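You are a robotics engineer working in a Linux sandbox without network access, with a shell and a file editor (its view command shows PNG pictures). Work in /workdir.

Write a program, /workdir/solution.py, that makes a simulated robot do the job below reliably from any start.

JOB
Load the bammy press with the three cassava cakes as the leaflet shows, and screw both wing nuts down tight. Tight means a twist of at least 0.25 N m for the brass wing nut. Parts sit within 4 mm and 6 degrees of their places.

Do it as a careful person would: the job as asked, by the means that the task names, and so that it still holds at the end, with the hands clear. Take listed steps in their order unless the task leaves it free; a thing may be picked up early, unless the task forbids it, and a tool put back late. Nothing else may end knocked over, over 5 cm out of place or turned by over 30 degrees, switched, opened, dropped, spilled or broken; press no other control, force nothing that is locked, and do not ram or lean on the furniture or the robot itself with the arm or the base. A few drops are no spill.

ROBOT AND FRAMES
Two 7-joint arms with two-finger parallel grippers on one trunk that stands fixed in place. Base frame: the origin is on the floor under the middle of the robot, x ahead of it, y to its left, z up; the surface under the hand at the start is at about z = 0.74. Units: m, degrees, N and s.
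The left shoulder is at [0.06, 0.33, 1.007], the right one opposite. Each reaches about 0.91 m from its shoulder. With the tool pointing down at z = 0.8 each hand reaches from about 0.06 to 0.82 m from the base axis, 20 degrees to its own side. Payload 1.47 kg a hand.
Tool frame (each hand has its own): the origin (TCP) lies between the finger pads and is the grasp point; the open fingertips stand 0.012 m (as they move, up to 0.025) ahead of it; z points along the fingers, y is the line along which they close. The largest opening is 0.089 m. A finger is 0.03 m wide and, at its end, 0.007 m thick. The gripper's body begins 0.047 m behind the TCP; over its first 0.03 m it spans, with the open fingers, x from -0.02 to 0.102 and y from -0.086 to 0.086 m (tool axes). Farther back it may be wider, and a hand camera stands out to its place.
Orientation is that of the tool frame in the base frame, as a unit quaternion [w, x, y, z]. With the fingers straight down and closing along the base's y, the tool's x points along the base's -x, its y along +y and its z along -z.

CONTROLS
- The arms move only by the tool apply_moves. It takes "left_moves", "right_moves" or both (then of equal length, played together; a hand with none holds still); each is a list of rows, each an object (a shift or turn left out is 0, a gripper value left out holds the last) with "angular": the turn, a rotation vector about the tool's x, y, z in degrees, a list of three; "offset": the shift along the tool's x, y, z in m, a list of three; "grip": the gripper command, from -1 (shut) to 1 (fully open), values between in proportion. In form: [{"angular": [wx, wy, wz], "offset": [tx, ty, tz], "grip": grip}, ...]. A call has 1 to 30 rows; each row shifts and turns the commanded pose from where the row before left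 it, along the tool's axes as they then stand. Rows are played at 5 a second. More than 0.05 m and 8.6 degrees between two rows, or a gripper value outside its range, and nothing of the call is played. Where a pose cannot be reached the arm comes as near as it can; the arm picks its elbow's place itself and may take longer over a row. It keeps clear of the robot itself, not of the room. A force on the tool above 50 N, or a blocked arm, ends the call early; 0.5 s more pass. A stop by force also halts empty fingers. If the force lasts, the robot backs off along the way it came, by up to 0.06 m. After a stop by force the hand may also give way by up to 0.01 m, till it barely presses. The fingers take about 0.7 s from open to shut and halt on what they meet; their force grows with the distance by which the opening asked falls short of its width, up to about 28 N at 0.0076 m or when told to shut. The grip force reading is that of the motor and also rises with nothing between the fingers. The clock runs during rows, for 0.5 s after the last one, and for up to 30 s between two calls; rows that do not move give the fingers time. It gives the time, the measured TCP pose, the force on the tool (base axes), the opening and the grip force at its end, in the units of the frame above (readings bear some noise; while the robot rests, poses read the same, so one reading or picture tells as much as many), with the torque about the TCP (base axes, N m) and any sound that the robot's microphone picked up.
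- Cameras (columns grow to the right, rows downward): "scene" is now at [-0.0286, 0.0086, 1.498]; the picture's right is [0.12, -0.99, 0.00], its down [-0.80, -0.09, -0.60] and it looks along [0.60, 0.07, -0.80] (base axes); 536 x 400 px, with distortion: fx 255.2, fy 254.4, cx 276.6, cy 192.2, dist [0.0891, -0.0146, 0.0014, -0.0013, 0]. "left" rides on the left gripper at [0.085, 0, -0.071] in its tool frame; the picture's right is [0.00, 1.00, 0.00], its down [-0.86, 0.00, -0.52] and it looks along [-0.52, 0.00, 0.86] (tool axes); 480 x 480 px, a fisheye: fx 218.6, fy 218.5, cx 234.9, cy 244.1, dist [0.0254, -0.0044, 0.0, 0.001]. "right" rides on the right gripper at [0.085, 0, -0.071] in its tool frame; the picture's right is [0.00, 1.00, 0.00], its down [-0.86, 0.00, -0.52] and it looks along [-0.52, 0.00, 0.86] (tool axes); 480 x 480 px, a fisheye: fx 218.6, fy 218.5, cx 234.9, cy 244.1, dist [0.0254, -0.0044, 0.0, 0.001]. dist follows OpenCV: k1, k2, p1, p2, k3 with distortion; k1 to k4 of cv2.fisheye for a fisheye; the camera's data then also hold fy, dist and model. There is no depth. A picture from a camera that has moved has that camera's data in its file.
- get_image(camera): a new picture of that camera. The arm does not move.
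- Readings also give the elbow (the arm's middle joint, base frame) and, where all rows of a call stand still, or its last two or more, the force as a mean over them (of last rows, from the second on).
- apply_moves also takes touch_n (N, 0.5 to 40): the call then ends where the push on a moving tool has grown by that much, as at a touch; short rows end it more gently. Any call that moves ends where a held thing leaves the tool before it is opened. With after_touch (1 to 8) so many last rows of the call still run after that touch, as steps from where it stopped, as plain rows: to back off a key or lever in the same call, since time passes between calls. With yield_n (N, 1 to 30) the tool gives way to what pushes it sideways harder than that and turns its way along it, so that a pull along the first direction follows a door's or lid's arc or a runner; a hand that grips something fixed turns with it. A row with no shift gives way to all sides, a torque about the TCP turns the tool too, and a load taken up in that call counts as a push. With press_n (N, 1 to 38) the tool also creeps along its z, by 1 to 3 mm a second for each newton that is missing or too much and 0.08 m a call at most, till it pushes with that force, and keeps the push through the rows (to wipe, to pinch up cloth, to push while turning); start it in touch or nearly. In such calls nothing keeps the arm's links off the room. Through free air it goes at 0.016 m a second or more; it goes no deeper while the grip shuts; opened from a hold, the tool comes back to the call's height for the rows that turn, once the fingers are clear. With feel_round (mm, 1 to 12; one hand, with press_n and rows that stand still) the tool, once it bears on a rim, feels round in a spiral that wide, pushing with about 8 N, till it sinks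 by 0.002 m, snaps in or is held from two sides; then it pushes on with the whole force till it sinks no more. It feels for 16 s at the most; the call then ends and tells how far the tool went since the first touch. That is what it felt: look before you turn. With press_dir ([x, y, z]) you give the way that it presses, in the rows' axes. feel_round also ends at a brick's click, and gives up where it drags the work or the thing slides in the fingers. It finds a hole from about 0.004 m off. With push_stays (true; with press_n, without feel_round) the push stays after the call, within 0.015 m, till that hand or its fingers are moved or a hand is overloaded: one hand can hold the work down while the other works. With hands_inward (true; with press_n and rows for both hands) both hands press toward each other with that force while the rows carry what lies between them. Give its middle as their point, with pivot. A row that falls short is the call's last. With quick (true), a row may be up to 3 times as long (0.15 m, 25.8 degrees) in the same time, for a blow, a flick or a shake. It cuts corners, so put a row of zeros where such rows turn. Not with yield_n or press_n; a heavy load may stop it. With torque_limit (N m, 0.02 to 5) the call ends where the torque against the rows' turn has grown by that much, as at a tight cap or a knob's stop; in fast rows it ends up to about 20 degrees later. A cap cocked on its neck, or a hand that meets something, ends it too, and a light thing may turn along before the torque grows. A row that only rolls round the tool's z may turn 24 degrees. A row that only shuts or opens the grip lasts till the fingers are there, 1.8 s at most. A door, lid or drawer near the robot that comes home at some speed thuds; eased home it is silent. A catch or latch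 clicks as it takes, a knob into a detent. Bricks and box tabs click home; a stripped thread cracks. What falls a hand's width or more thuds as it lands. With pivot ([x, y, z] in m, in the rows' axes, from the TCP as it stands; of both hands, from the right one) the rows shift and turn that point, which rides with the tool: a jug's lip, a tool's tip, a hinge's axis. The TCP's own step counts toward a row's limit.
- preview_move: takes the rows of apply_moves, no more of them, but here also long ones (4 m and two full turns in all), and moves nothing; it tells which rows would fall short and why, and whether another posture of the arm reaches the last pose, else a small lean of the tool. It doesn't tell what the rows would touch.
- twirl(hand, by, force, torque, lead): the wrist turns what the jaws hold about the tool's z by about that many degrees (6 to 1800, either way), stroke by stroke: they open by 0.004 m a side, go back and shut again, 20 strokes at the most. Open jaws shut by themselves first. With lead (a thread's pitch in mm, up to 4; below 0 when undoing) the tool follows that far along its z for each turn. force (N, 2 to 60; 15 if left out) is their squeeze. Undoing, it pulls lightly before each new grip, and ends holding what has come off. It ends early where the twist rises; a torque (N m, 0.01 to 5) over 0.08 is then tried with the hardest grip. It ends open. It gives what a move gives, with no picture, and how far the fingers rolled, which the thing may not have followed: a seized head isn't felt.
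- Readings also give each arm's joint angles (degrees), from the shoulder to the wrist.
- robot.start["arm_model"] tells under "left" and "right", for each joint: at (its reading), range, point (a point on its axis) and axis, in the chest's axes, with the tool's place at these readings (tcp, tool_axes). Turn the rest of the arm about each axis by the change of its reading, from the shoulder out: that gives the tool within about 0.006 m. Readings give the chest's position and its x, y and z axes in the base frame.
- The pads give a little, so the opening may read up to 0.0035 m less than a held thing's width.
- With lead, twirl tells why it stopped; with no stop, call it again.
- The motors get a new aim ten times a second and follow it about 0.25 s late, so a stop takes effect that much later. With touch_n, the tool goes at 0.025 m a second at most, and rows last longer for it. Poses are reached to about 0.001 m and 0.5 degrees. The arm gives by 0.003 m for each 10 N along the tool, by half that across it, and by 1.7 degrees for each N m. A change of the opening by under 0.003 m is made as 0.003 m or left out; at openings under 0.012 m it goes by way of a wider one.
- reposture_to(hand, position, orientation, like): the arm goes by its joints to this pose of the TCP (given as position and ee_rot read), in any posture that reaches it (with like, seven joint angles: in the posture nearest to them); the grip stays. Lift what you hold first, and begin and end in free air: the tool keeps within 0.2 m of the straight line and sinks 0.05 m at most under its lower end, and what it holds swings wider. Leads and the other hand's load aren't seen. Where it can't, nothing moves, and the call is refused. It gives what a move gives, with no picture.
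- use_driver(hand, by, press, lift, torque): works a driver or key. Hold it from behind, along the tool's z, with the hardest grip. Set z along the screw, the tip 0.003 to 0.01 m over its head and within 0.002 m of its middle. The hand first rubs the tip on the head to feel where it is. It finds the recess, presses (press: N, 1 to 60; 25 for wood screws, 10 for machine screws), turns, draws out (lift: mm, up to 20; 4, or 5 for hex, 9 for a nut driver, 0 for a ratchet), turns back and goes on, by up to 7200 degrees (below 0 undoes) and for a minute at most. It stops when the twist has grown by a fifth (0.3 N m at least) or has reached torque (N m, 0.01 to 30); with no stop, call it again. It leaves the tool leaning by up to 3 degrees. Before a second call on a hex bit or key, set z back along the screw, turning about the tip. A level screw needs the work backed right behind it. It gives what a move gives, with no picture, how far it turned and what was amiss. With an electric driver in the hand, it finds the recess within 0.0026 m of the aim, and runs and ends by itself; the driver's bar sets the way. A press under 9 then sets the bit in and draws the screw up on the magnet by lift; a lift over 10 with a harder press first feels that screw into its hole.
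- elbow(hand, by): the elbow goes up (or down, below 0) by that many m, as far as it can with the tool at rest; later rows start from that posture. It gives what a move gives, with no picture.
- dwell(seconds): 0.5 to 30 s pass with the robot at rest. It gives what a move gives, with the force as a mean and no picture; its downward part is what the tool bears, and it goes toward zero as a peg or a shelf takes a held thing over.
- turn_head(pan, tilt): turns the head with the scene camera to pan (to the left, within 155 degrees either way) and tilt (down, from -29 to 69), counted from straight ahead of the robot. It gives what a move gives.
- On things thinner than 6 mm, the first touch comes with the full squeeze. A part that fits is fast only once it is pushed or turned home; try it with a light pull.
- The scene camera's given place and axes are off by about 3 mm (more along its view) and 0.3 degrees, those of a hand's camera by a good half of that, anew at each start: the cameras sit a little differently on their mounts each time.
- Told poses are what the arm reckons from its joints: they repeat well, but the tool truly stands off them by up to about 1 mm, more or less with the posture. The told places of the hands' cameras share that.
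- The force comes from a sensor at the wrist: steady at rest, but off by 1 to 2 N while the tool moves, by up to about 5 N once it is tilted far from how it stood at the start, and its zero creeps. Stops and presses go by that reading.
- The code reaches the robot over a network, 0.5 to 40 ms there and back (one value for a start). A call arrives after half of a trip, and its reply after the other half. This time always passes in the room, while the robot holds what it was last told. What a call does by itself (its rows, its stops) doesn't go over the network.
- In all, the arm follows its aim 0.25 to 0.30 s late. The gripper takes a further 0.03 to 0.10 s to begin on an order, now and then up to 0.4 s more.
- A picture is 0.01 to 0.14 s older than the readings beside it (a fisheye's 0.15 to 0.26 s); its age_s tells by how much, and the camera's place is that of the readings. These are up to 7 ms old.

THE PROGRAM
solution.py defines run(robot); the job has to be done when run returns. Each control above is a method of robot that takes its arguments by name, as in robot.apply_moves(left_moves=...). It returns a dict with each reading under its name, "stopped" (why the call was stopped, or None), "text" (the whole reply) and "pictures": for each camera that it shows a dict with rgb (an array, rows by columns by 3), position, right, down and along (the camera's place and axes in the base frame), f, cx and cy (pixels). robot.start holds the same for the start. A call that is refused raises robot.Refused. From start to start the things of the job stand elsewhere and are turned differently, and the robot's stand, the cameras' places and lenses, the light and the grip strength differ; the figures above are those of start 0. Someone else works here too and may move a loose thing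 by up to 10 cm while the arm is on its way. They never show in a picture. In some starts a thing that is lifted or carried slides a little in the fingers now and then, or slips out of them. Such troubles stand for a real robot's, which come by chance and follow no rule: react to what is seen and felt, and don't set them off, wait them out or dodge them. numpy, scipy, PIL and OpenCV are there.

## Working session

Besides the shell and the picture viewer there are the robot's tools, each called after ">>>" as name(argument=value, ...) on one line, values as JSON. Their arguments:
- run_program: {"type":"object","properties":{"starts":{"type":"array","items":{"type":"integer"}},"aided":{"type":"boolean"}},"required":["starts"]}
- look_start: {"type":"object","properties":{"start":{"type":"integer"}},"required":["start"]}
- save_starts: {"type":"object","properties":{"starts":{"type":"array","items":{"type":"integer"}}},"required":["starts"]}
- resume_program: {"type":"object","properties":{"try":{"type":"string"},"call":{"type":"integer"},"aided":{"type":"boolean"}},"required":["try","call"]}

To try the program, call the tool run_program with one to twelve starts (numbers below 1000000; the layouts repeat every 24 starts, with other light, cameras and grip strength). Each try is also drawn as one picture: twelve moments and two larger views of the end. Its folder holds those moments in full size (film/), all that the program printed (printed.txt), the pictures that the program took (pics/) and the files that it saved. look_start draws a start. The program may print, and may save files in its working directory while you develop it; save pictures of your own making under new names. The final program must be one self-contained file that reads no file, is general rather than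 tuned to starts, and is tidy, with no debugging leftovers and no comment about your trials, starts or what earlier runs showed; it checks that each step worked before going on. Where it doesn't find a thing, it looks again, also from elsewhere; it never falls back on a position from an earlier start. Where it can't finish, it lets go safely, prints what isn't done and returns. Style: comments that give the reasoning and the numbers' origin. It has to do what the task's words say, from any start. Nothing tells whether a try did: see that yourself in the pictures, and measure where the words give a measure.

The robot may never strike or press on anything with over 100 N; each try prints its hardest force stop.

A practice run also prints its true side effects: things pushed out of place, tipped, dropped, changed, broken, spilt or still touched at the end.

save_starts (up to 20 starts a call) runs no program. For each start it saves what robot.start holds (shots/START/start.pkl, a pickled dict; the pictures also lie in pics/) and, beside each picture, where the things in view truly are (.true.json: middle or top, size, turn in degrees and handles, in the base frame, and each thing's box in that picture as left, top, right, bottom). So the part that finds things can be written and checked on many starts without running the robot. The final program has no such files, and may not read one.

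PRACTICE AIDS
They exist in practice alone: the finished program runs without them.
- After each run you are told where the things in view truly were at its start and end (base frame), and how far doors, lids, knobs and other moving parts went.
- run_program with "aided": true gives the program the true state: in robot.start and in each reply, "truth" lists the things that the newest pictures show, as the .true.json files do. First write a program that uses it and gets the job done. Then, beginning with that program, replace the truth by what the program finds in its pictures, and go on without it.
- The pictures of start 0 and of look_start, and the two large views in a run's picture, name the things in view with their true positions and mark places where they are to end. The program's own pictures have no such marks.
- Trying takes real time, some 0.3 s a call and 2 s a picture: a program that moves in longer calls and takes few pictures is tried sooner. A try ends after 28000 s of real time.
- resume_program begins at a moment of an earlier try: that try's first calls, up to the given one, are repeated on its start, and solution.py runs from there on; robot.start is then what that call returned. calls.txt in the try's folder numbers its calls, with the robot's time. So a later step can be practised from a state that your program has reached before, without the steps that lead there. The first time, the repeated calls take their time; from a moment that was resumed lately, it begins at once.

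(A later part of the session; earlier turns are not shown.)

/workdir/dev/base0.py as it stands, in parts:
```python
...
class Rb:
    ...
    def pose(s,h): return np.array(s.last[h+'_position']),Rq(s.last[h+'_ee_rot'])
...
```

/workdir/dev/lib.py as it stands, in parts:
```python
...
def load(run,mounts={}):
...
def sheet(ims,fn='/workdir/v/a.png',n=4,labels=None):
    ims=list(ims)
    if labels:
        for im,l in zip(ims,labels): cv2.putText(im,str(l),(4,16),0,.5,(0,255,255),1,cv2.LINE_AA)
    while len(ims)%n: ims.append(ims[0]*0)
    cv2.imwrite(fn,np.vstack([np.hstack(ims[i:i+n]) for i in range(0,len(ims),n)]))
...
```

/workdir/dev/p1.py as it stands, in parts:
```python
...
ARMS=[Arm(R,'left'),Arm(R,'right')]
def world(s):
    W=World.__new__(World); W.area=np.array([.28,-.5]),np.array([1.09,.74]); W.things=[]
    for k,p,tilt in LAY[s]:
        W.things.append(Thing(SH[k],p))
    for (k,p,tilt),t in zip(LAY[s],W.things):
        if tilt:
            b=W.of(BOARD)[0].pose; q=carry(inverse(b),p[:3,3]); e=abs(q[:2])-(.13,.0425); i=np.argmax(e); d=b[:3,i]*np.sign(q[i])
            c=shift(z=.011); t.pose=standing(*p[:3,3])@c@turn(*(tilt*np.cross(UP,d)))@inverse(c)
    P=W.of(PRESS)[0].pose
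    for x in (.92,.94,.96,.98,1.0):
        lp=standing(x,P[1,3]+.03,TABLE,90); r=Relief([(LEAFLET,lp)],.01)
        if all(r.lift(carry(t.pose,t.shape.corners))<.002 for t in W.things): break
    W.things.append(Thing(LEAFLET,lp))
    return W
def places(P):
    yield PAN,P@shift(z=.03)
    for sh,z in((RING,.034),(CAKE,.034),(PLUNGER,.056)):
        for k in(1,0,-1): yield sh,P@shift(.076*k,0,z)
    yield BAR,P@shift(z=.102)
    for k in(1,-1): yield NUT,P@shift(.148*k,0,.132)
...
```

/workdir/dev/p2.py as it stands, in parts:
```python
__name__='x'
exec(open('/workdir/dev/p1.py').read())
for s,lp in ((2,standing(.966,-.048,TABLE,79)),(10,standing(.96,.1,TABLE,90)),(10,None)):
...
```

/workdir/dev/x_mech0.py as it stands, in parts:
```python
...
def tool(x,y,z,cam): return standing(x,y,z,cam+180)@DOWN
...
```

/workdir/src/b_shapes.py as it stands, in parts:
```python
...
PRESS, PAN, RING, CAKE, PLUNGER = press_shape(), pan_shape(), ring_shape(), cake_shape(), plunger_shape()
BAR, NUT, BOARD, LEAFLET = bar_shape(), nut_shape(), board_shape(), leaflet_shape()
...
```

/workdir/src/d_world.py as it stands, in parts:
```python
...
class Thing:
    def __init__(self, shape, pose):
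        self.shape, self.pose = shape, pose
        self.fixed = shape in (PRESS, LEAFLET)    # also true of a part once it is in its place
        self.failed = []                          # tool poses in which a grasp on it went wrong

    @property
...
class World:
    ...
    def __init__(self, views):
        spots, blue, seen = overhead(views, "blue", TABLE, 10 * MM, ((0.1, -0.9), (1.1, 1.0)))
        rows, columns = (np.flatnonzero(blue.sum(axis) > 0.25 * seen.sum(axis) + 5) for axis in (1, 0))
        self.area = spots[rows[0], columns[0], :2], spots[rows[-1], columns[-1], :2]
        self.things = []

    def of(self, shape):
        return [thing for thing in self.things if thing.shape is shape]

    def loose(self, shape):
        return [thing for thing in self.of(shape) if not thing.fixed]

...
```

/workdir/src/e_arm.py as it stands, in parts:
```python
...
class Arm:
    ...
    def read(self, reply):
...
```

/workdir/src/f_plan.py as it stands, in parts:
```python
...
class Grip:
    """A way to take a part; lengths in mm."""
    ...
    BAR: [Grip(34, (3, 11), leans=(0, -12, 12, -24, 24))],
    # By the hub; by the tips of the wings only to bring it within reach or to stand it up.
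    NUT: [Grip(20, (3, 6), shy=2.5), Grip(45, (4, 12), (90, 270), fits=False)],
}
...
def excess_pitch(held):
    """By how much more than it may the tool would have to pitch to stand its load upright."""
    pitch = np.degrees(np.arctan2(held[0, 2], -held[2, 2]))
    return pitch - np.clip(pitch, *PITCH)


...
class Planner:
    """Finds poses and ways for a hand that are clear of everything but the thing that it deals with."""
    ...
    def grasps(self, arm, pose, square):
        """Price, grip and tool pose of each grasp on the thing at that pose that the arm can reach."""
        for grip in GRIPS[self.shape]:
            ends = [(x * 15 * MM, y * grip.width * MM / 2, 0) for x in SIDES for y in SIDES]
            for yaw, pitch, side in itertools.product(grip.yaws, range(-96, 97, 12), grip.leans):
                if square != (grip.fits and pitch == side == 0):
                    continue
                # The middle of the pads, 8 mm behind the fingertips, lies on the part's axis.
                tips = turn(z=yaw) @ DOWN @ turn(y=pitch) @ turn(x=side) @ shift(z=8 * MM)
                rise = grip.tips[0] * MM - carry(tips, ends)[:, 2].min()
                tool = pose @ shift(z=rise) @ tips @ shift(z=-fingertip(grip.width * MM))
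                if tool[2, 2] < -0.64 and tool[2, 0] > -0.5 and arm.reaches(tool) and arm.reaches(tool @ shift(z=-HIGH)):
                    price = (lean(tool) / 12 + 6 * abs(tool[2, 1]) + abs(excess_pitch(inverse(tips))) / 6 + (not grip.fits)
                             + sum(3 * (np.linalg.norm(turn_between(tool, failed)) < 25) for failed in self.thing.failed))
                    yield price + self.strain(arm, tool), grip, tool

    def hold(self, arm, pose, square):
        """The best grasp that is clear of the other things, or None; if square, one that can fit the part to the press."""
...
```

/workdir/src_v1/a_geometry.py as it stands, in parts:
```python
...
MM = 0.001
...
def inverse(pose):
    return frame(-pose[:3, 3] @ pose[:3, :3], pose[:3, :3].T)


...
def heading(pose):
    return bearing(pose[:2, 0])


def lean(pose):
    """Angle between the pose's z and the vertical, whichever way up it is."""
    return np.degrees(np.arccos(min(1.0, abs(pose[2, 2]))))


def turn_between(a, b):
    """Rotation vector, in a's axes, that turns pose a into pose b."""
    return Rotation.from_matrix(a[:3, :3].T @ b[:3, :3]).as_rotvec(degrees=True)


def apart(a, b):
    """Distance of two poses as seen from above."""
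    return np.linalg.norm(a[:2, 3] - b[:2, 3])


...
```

```bash
cd /workdir; python dev/sum.py 013_start26 013_start28 | cut -c1-420
```

```text
##### 013_start26
<calibrated left 0.81 [638.65  20.9 ] 90.0577438177869 [ 0.    1.04 -5.06] [ 0.06  0.18 -0.1 ]> <calibrated right 0.80 [636.42  17.9 ] 89.92079252977852 [-0.17  0.7  -4.53] [-0.02 -0.1   0.09]> 
pan [0.45 0.22] right  75.9 m0.88(2.1,1.1,0.0;0/0) m0.95(2.4,0.5,0.0;0/0) h0.95(0.2,-0.0,0.3;0.1,0.5,0.1 T-0.0,-2.6,-0.4;0) h0.85(-0.1,0.0,0.5;0.2,0.7,0.0 T-0.5,-2.1,0.5;1) z3.1 z2.1 ? 0.92 [0.36 -1.43] -0.1 free 0.96 [0.34 -1.46 0.33] lean 0.4 
ring [0.65 0.48] left  58.3 z5.9 z6.2 z5.9 z2.8 ? 0.86 [1.25 0.49] -0.0 free 0.89 [1.78 0.22 0.2] lean 1.0 
ring [0.57 0.26] left  156.2 z3.8 ? 0.92 [1.38 0.23] -0.0 free 0.92 [1.66 0.19 -0.06] lean 0.4 
ring [0.9  0.3] left  lean 46 cost 4.4 183.1 setdown 
ring [0.69 0.27] left  208.5 h0.55(-1.0,1.1,-0.2;-0.8,-1.0,0.0 T-0.2,-0.4,0.0;0) z-0.1 ? 0.79 [-0.27 -1.3 -0.] 0.0 free 0.83 [-0.49 -1.37 -0.23] lean 0.2 
cake [ 0.69 -0.19  0.75] right  lean 25 cost 4.0 118.2 m1.00(-0.1,0.4,-2.3;23/17) <gone cake [ 0.69 -0.19  0.75] 0.03 0.00745909818726522> <!! TROUBLE the cake is.. not where it was> 
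cake [ 0.76 -0.47] right  lean 12 cost 1.2 255.8 h0.43(0.1,0.0,-0.3;-0.0,1.1,-0.0 T-2.4,1.0,-0.1;0) setdown 
cake [0.51 0.05] left  242.6 <STOPPED apply_moves.. #228 stopped in row 1 (left hand): the held thing left the tool; the commanded pose is.. now the measured one> h0.56(-0.2,0.0,-0.1;-0.0,0.9,-0.0 T-1.0,0.4,-0.5;0) z2.0 ? 0.52 [-0.35 -1.06 -0.] 0.0 free 0.81 [11.01 -1.42 0.32] lean 5.8 
cake [ 0.72 -0.24] right  285.5 m0.70(0.6,1.3,-0.2;0/0) m0.76(0.8,1.7,-0.2;0/0) <STOPPED apply_moves.. #254 stopped in row 2 (right hand): the held thing left the tool; the commanded pose is.. now the measured one> <!! TROUBLE the right arm did not get where it was.. sent (stopped in row 2 (right hand): the held thing left the tool; the commanded pose is.. now the measured one)> 
cake [ 0.72 -0.24] right  332.9 m0.76(0.4,1.2,-0.3;0/0) h0.58(1.0,0.0,-0.4;-0.0,2.6,-0.0 T0.5,3.2,-0.0;0) h0.55(-0.1,-0.0,-0.1;0.0,1.1,0.0 T-0.7,-1.7,0.2;1) z0.0 ? 0.48 [0.52 2.02 -0.] 0.0 free 0.65 [1.57 0.41 -0.29] lean 6.2 
cake [ 0.5  -0.43] right  360.5 m0.58(1.4,1.2,-0.2;0/0) m0.73(1.6,1.0,-0.2;0/0) <STOPPED apply_moves.. #294 stopped in row 1 (right hand): the held thing left the tool; the commanded pose is.. now the measured one> h0.64(-0.4,0.1,-0.7;0.0,2.2,-0.0 T-0.8,-2.3,-1.4;0) z0.2 ? 0.48 [2.14 1.32 -0.] 0.0 free 0.59 [0.67 2.25 -0.17] lean 4.0 
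plunger [ 0.44 -0.02] left  316.3 m0.76(-0.7,0.2,-0.2;0/0) m0.79(-1.0,-0.1,-0.1;0/0) z0.4 ? 0.87 [1.06 -0.46] -0.1 free 0.85 [0.76 -0.33 0.06] lean 1.0 
plunger [ 0.64 -0.53] right  395.8 m0.76(1.2,2.7,-0.2;0/0) m0.82(0.8,2.4,-0.1;0/0) h0.58(1.0,0.9,-0.9;-1.0,-1.6,0.0 T0.4,2.9,-0.4;0) h0.52(0.1,0.2,0.3;-0.1,-0.5,0.0 T0.4,-2.0,-0.1;1) z1.9 ? 0.56 [-2.13 -0.34] -0.0 free 0.48 [-5.04 -0.96 0.29] lean 4.8 
plunger [ 0.91 -0.35] right  lean 46 cost 4.6 456.3 m0.74(0.5,1.2,-0.2;0/0) setdown 
plunger [ 0.51 -0.1] left  428.6 m0.73(-0.4,-0.1,-0.2;0/0) z2.5 ? 0.81 [2.29 -0.2] 0.2 free 0.79 [1.89 0.08 0.27] lean 1.4 
bar [0.74 0.04] left  lean 36 cost 5.9 519.7 setdown 
bar [0.51 0.02] left  553.0 h0.59(-0.0,-0.5,0.1;0.5,-1.8,-0.6 T0.9,0.6,-0.4;1) z-0.1 ? 0.59 [1.1 -0.58 -0.] -0.3 free 0.62 [0.23 -0.92 -2.5] lean 1.2 
nut [0.78 0.28] left  lean 12 cost 1.4 581.9 setdown 
nut [0.71 0.25] left  cost 1.5 614.9 z4.5 z5.1 z5.3 z2.2 s.. s!12 T-0.03 T-0.05 T-0.06 T-0.07 T0.15 T0.45 ? 0.52 [0.13 -0.17] 0.0 free 0.51 [1.01 0.12 1.63] lean 1.2 
nut [ 0.77 -0.32] right  lean 12 cost 1.1 491.1 h0.38(-0.1,0.8,-0.3;-0.6,1.4,-0.5 T-0.6,1.9,-0.3;0) setdown 
nut [ -0.26] right  779.2 h0.94(-0.7,1.2,0.2;-0.9,-0.2,0.3 T-1.4,2.4,-0.1;0) h0.83(0.6,0.1,-0.7;0.0,0.6,-0.1 T-0.8,-2.7,0.0;0) z3.3 z9.3 z9.3 z9.3 z9.3 z9.4 z9.4 z9.4 z9.4 z9.4 z9.4 z9.4 z9.4 z9.5 z9.5 z9.5 z9.5 <STOPPED apply_moves.. #653 stopped in row 4 (right hand): the held thing left the tool; the commanded pose is.. now the measured one> <!! TROUBLE the right arm did not get where it was.. sent (stopped in row
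##### 013_start28
<calibrated left 0.86 [588.2  219.68] 89.94068811891775 [ 1.85  3.33 -0.69] [-0.16 -0.15  0.09]> <calibrated right 0.92 [585.6  219.56] 90.26846480029465 [-0.19  1.13 -1.23] [ 0.01 -0.1  -0.17]> 
pan [0.54 0.56] left  57.9 z4.0 z4.3 z4.7 z4.2 z4.0 z4.0 z4.0 z5.7 z3.9 z4.3 z5.1 z4.1 z4.5 z3.7 z4.3 z4.7 z4.4 setdown 
pan [0.45 0.45] left  181.3 z4.2 z3.8 z3.7 z4.2 z3.8 z5.7 z4.3 z6.8 z4.1 z4.1 z4.0 z4.0 z4.1 z4.4 z5.1 z7.4 z4.6 setdown 
pan [0.45 0.45] left  270.0 z4.0 z4.4 z4.0 z4.1 z3.7 z3.7 z4.0 z4.0 z4.3 z4.4 z4.6 z4.1 z4.3 z4.0 z4.3 z4.2 z4.4 setdown 
pan [0.45 0.45] left  358.1 <STOPPED apply_moves.. #287 stopped in row 6 (left hand): the held thing left the tool; the commanded pose is.. now the measured one> <!! TROUBLE the left arm did not get where it was.. sent (stopped in row 6 (left hand): the held thing left the tool; the commanded pose is.. now the measured one)> 
pan [0.44 0.4] left  378.0 h0.86(-0.2,0.8,2.6;0.5,0.3,-0.3 T-1.4,0.2,3.1;0) z2.8 z2.4 ? 0.87 [0.17 -0.88 -0.] 0.2 free 0.98 [0.08 -1.05 0.4] lean 1.1 
ring [0.64 0.67] left  410.2 <STOPPED apply_moves.. #334 stopped in row 10 (left hand): the held thing left the tool; the commanded pose is.. now the measured one> <!! TROUBLE the left arm did not get where it was.. sent (stopped in row 10 (left hand): the held thing left the tool; the commanded pose is.. now the measured one)> 
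ring [0.54 0.53] left  434.8 z-0.3 ? 0.93 [1.45 -0.35] -0.0 free 0.93 [1.83 -0.68 0.34] lean 0.9 
ring [0.64 0.52] left  463.3 z0.4 ? 0.96 [0.12 -0.2] -0.0 free 0.96 [0.21 -0.42 0.39] lean 0.6 
ring [0.74 0.41] left  492.7 h0.56(0.3,1.0,0.5;-0.9,1.5,-0.0 T1.4,0.3,0.0;0) z0.1 ? 0.86 [0.59 -0.9] -0.0 free 0.81 [0.77 -0.94 0.33] lean 0.3 
cake [0.5  0.25] left  522.4 m0.74(0.1,-0.1,-0.2;0/0) m0.75(0.0,-0.2,-0.2;0/0) h0.55(0.9,0.0,-0.2;-0.0,1.8,-0.0 T0.0,-0.4,0.6;0) h0.42(0.6,0.0,0.2;-0.0,0.5,0.0 T-0.1,-0.1,0.5;0) z2.0 ? 0.48 [0.9 -1.38 -0.] 0.0 free 0.63 [0.1 -1.33 -1.17] lean 7.5 
cake [ 0.45 -0.25] left  549.7 m0.78(-0.3,-0.0,-0.2;0/0) h0.58(0.5,0.0,-0.1;-0.0,1.8,0.0 T0.8,0.3,-0.7;0) h0.55(-0.6,0.0,0.2;0.0,0.9,0.0 T-0.7,0.3,-0.3;0) z2.3 ? 0.46 [-0.41 -0.34 -0.] 0.0 free 0.67 [10.28 0.27 0.15] lean 3.8 
cake [ 0.67 -0.07] right  88.6 h0.57(-0.3,-0.0,-0.3;0.0,1.4,0.0 T0.0,0.5,-0.4;0) h0.53(-1.8,-0.0,-0.4;0.0,0.1,-0.0 T-1.4,-1.0,-0.3;0) z2.3 ? 0.46 [-1.07 -0.18 -0.] 0.0 free 0.81 [-2.59 -3.05 -0.16] lean 3.4 
plunger [0.41 0.19] left  583.1 <!! TROUBLE the right arm finds.. no clear way> <Traceback (most recent call last):> <File "solution.py", line 1363, in run> <try: _run(Proxy(robot))> <~~~~^^^^^^^^^^^^^^> <File "solution.py", line 1315, in run> <job.park()> <~~~~~~~~^^> <File "solution.py", line 1009, in park> <self.rise(self.working)> <~~~~~~~~~^^^^^^^^^^^^^^> <File "solution.py", line 1005, in rise> <arm.go(*(Planne
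```

```bash
cd /workdir; python - <<'E'
import re
def sub(f,a,b,n=1):
    s=open(f).read(); assert s.count(a)>=1,(f,a); open(f,'w').write(s.replace(a,b) if n==0 else s.replace(a,b,n))
sub('src/d_world.py',"""        self.failed = []                          # tool poses in which a grasp on it went wrong
""","")
sub('src/d_world.py',"""        self.things = []
""","""        self.things = []
        self.failed = []    # tool poses in which a grasp went wrong
""")
sub('src/f_plan.py',"""                    price = (lean(tool) / 12 + 6 * abs(tool[2, 1]) + abs(excess_pitch(inverse(tips))) / 6 + (not grip.fits)
                             + sum(3 * (np.linalg.norm(turn_between(tool, failed)) < 25) for failed in self.thing.failed))
""","""                    failures = sum(apart(tool, failed) < 20 * MM and np.linalg.norm(turn_between(tool, failed)) < 25
                                   for failed in self.world.failed)
                    price = (lean(tool) / 12 + 6 * abs(tool[2, 1]) + abs(excess_pitch(inverse(tips))) / 6
                             + (not grip.fits) + 3 * failures)
""")
sub('src/f_plan.py',"""    # By the hub; by the tips of the wings only to bring it within reach or to stand it up.
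    NUT: [Grip(20, (3, 6), shy=2.5), Grip(45, (4, 12), (90, 270), fits=False)],""",
"""    # By the hub: the pads miss the wings up to 27 degrees either way. By the tips of the wings only to move it.
    NUT: [Grip(20, (3, 6), (0, 22, 158, 180, 202, 338)), Grip(45, (4, 12), (90, 270), fits=False)],""")
sub('dev/p1.py',"W.things=[]","W.things=[]; W.failed=[]")
E
python dev/p1.py 19
```

```text
19 5s panL rinL rinL rinL^12>(0.70,0.32) rinL cakR cakR cakR pluR^48(c5)>(0.47,0.09) pluL pluR pluR barL^12>(0.47,0.17) barR nutR>(0.47,0.14) nutLr90 [NO HOLD nut [0.67  0.052]]
```

```bash
cd /workdir; cat > dev/p3.py <<'E'
exec(open('/workdir/dev/p1.py').read().split("if __name__")[0])
W=world(19)
for t in W.things: print(t.shape.name,t.pose[:2,3],round(heading(t.pose)))
P=W.of(PRESS)[0].pose
nut=min(W.of(NUT),key=lambda t:abs(t.pose[1,3]-.052))
def test(tag):
    pl=Planner(W,nut)
    for a in ARMS:
        for sq in (True,False):
            h=pl.hold(a,nut.pose,sq); print(tag,a.side,sq,h and (h.grip.width,round(lean(h.tool)),round(h.cost,1)),len(list(pl.grasps(a,nut.pose,sq))))
test('start')
for shape,place in places(P):
    if shape is NUT: break
    if shape is BAR: test('before bar')
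    t=W.loose(shape)[0]; t.pose=place; t.fixed=True
test('end')
E
python dev/p3.py
```

```text
pan [0.408 0.336] 57
ring [0.623 0.408] 151
cake [ 0.414 -0.129] -147
plunger [ 0.619 -0.204] -179
ring [0.756 0.414] 63
cake [ 0.742 -0.356] 89
plunger [ 0.745 -0.248] 126
ring [0.671 0.318] 88
cake [0.386 0.001] -131
plunger [ 0.902 -0.214] -106
bar [0.718 0.07 ] -90
nut [0.67  0.052] -74
nut [ 0.697 -0.169] 104
board [ 0.422 -0.168] -96
press [0.5875 0.07  ] 90
leaflet [0.92 0.1 ] 90
start left True (20, 0, np.float64(4.3)) 5
start left False (20, 12, np.float64(5.3)) 25
start right True None 0
start right False (20, 12, np.float64(5.9)) 14
before bar left True None 5
before bar left False (45, 0, np.float64(5.6)) 25
before bar right True None 0
before bar right False None 14
end left True None 5
end left False None 25
end right True None 0
end right False None 14
```

```bash
cd /workdir; grep -n "pic\|==" runs/013_start26/debug.txt | sed -n 17,36p; cat dev/show.py; cat > dev/t1.py <<'E'
exec(open('/workdir/dev/lib.py').read())
V=load('013_start26')
ims=[]
for i in map(int,sys.argv[1:]):
    im=(255*(np.clip(V[i].image,0,255)/255.)**.8).astype(np.uint8)[...,::-1].copy()
    ims.append(cv2.resize(im[60:400,70:410],(680,680),interpolation=cv2.INTER_CUBIC))
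sheet(ims,n=2)
E
```

```text
21:== pan [0.45 0.22 0.74] right square lean 0 cost 0.2 75.9
22:      pic 16 approach right #60 t=91
24:      pic 17 approach right #63 t=93
28:      pic 18 gauge right #69 t=101
30:      pic 19 gauge right #72 t=105
36:      pic 20 seated right #81 t=114
39:== ring [0.65 0.48 0.74] left square lean 0 cost 0.0 58.3
40:      pic 21 approach left #87 t=124
42:      pic 22 approach left #91 t=127
46:      pic 23 gauge left #97 t=135
48:      pic 24 gauge left #100 t=140
58:      pic 25 seated left #115 t=156
61:== ring [0.57 0.26 0.74] left square lean 0 cost 0.1 156.2
62:      pic 26 approach left #120 t=162
64:      pic 27 approach left #124 t=165
68:      pic 28 gauge left #130 t=172
70:      pic 29 gauge left #133 t=177
74:      pic 30 seated left #139 t=183
77:== ring [0.9  0.3  0.74] left  lean 46 cost 4.4 183.1
78:      pic 31 approach left #144 t=190
exec(open('/workdir/dev/lib.py').read())
SH['press']=PRESS
# show.py run shape pic pic ... : crops round the thing as the program thought (left) 
run,name=sys.argv[1:3]; V=load(run); ims=[]; lab=[]
for n in map(int,sys.argv[3:]):
    v=V[n]
    if 'held' in v.log: pose=v.tool@v.log['held'][1]
    else: pose=min([p for k,p,f in V[min(n+1,len(V)-1)].log['world'] if k==name],key=lambda p:apart(p,v.tool))
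    oth=[(SH[k],p) for k,p,f in v.log['world'] if k!=name]
    ims.append(overlay(v,[(SH[name],pose)],size=380,others=oth if 'held' not in v.log else ())); lab.append(f"{n} {v.log['tag']}")
sheet(ims,labels=lab)
```

```bash
cd /workdir; python dev/t1.py 20 25; sed -n 48,58p runs/013_start26/debug.txt | cut -c1-200
```

```text
      pic 24 gauge left #100 t=140
   held 0.89 seen-thought -1.3 -0.3 -0.8 | -0.1 -0.4 0.0 | true-thought -0.3 -0.2 -0.2 tilt 1 w 57.5
   over #101 t 142 w 57.5 sq 26.9 F 0.9 -0.5 0.0 T 0.10 0.13 0.01 err -0.3 0.1 -0.1 | 0.0 0.3 0.1  
   lowered [0. 0. 0.] #102 t 143 w 57.5 sq 27.8 F 0.2 -0.3 1.2 T 0.08 0.06 0.01 err 1.1 -0.3 5.9 | -0.0 -0.3 -0.0 stopped in row 5 (left hand): the force on the too 
   over #104 t 145 w 57.5 sq 28.0 F 0.3 -0.6 -0.1 T 0.10 0.05 0.01 err 0.3 -0.2 -0.2 | -0.0 -0.3 -0.0  
   lowered [1.6 0.  0. ] #105 t 146 w 57.5 sq 28.2 F 0.5 -0.1 1.1 T 0.06 0.08 0.01 err 0.3 -0.5 6.2 | 0.0 0.2 0.1 stopped in row 5 (left hand): the force on the too 
   over #107 t 148 w 57.5 sq 27.9 F 0.5 -0.3 0.3 T 0.06 0.08 0.00 err 0.2 0.2 0.2 | -0.1 0.2 0.1  
   lowered [0.8  1.39 0.  ] #108 t 150 w 57.5 sq 27.6 F 0.9 -0.6 1.2 T 0.10 0.08 0.00 err 0.4 0.4 5.9 | -0.0 -0.3 0.1 stopped in row 4 (left hand): the force on the too 
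   over #110 t 151 w 57.5 sq 28.0 F 0.5 -0.5 0.3 T 0.10 0.07 0.00 err -0.3 -0.5 0.3 | -0.0 -0.2 0.1  
   lowered [-0.8   1.39  0.  ] #111 t 153 w 57.5 sq 27.7 F 0.0 -2.8 -0.2 T -0.02 0.04 0.01 err -0.5 -0.7 2.8 | -0.1 0.6 0.1 stopped in row 6 (left hand): the force on the too 
      pic 25 seated left #115 t=156
```

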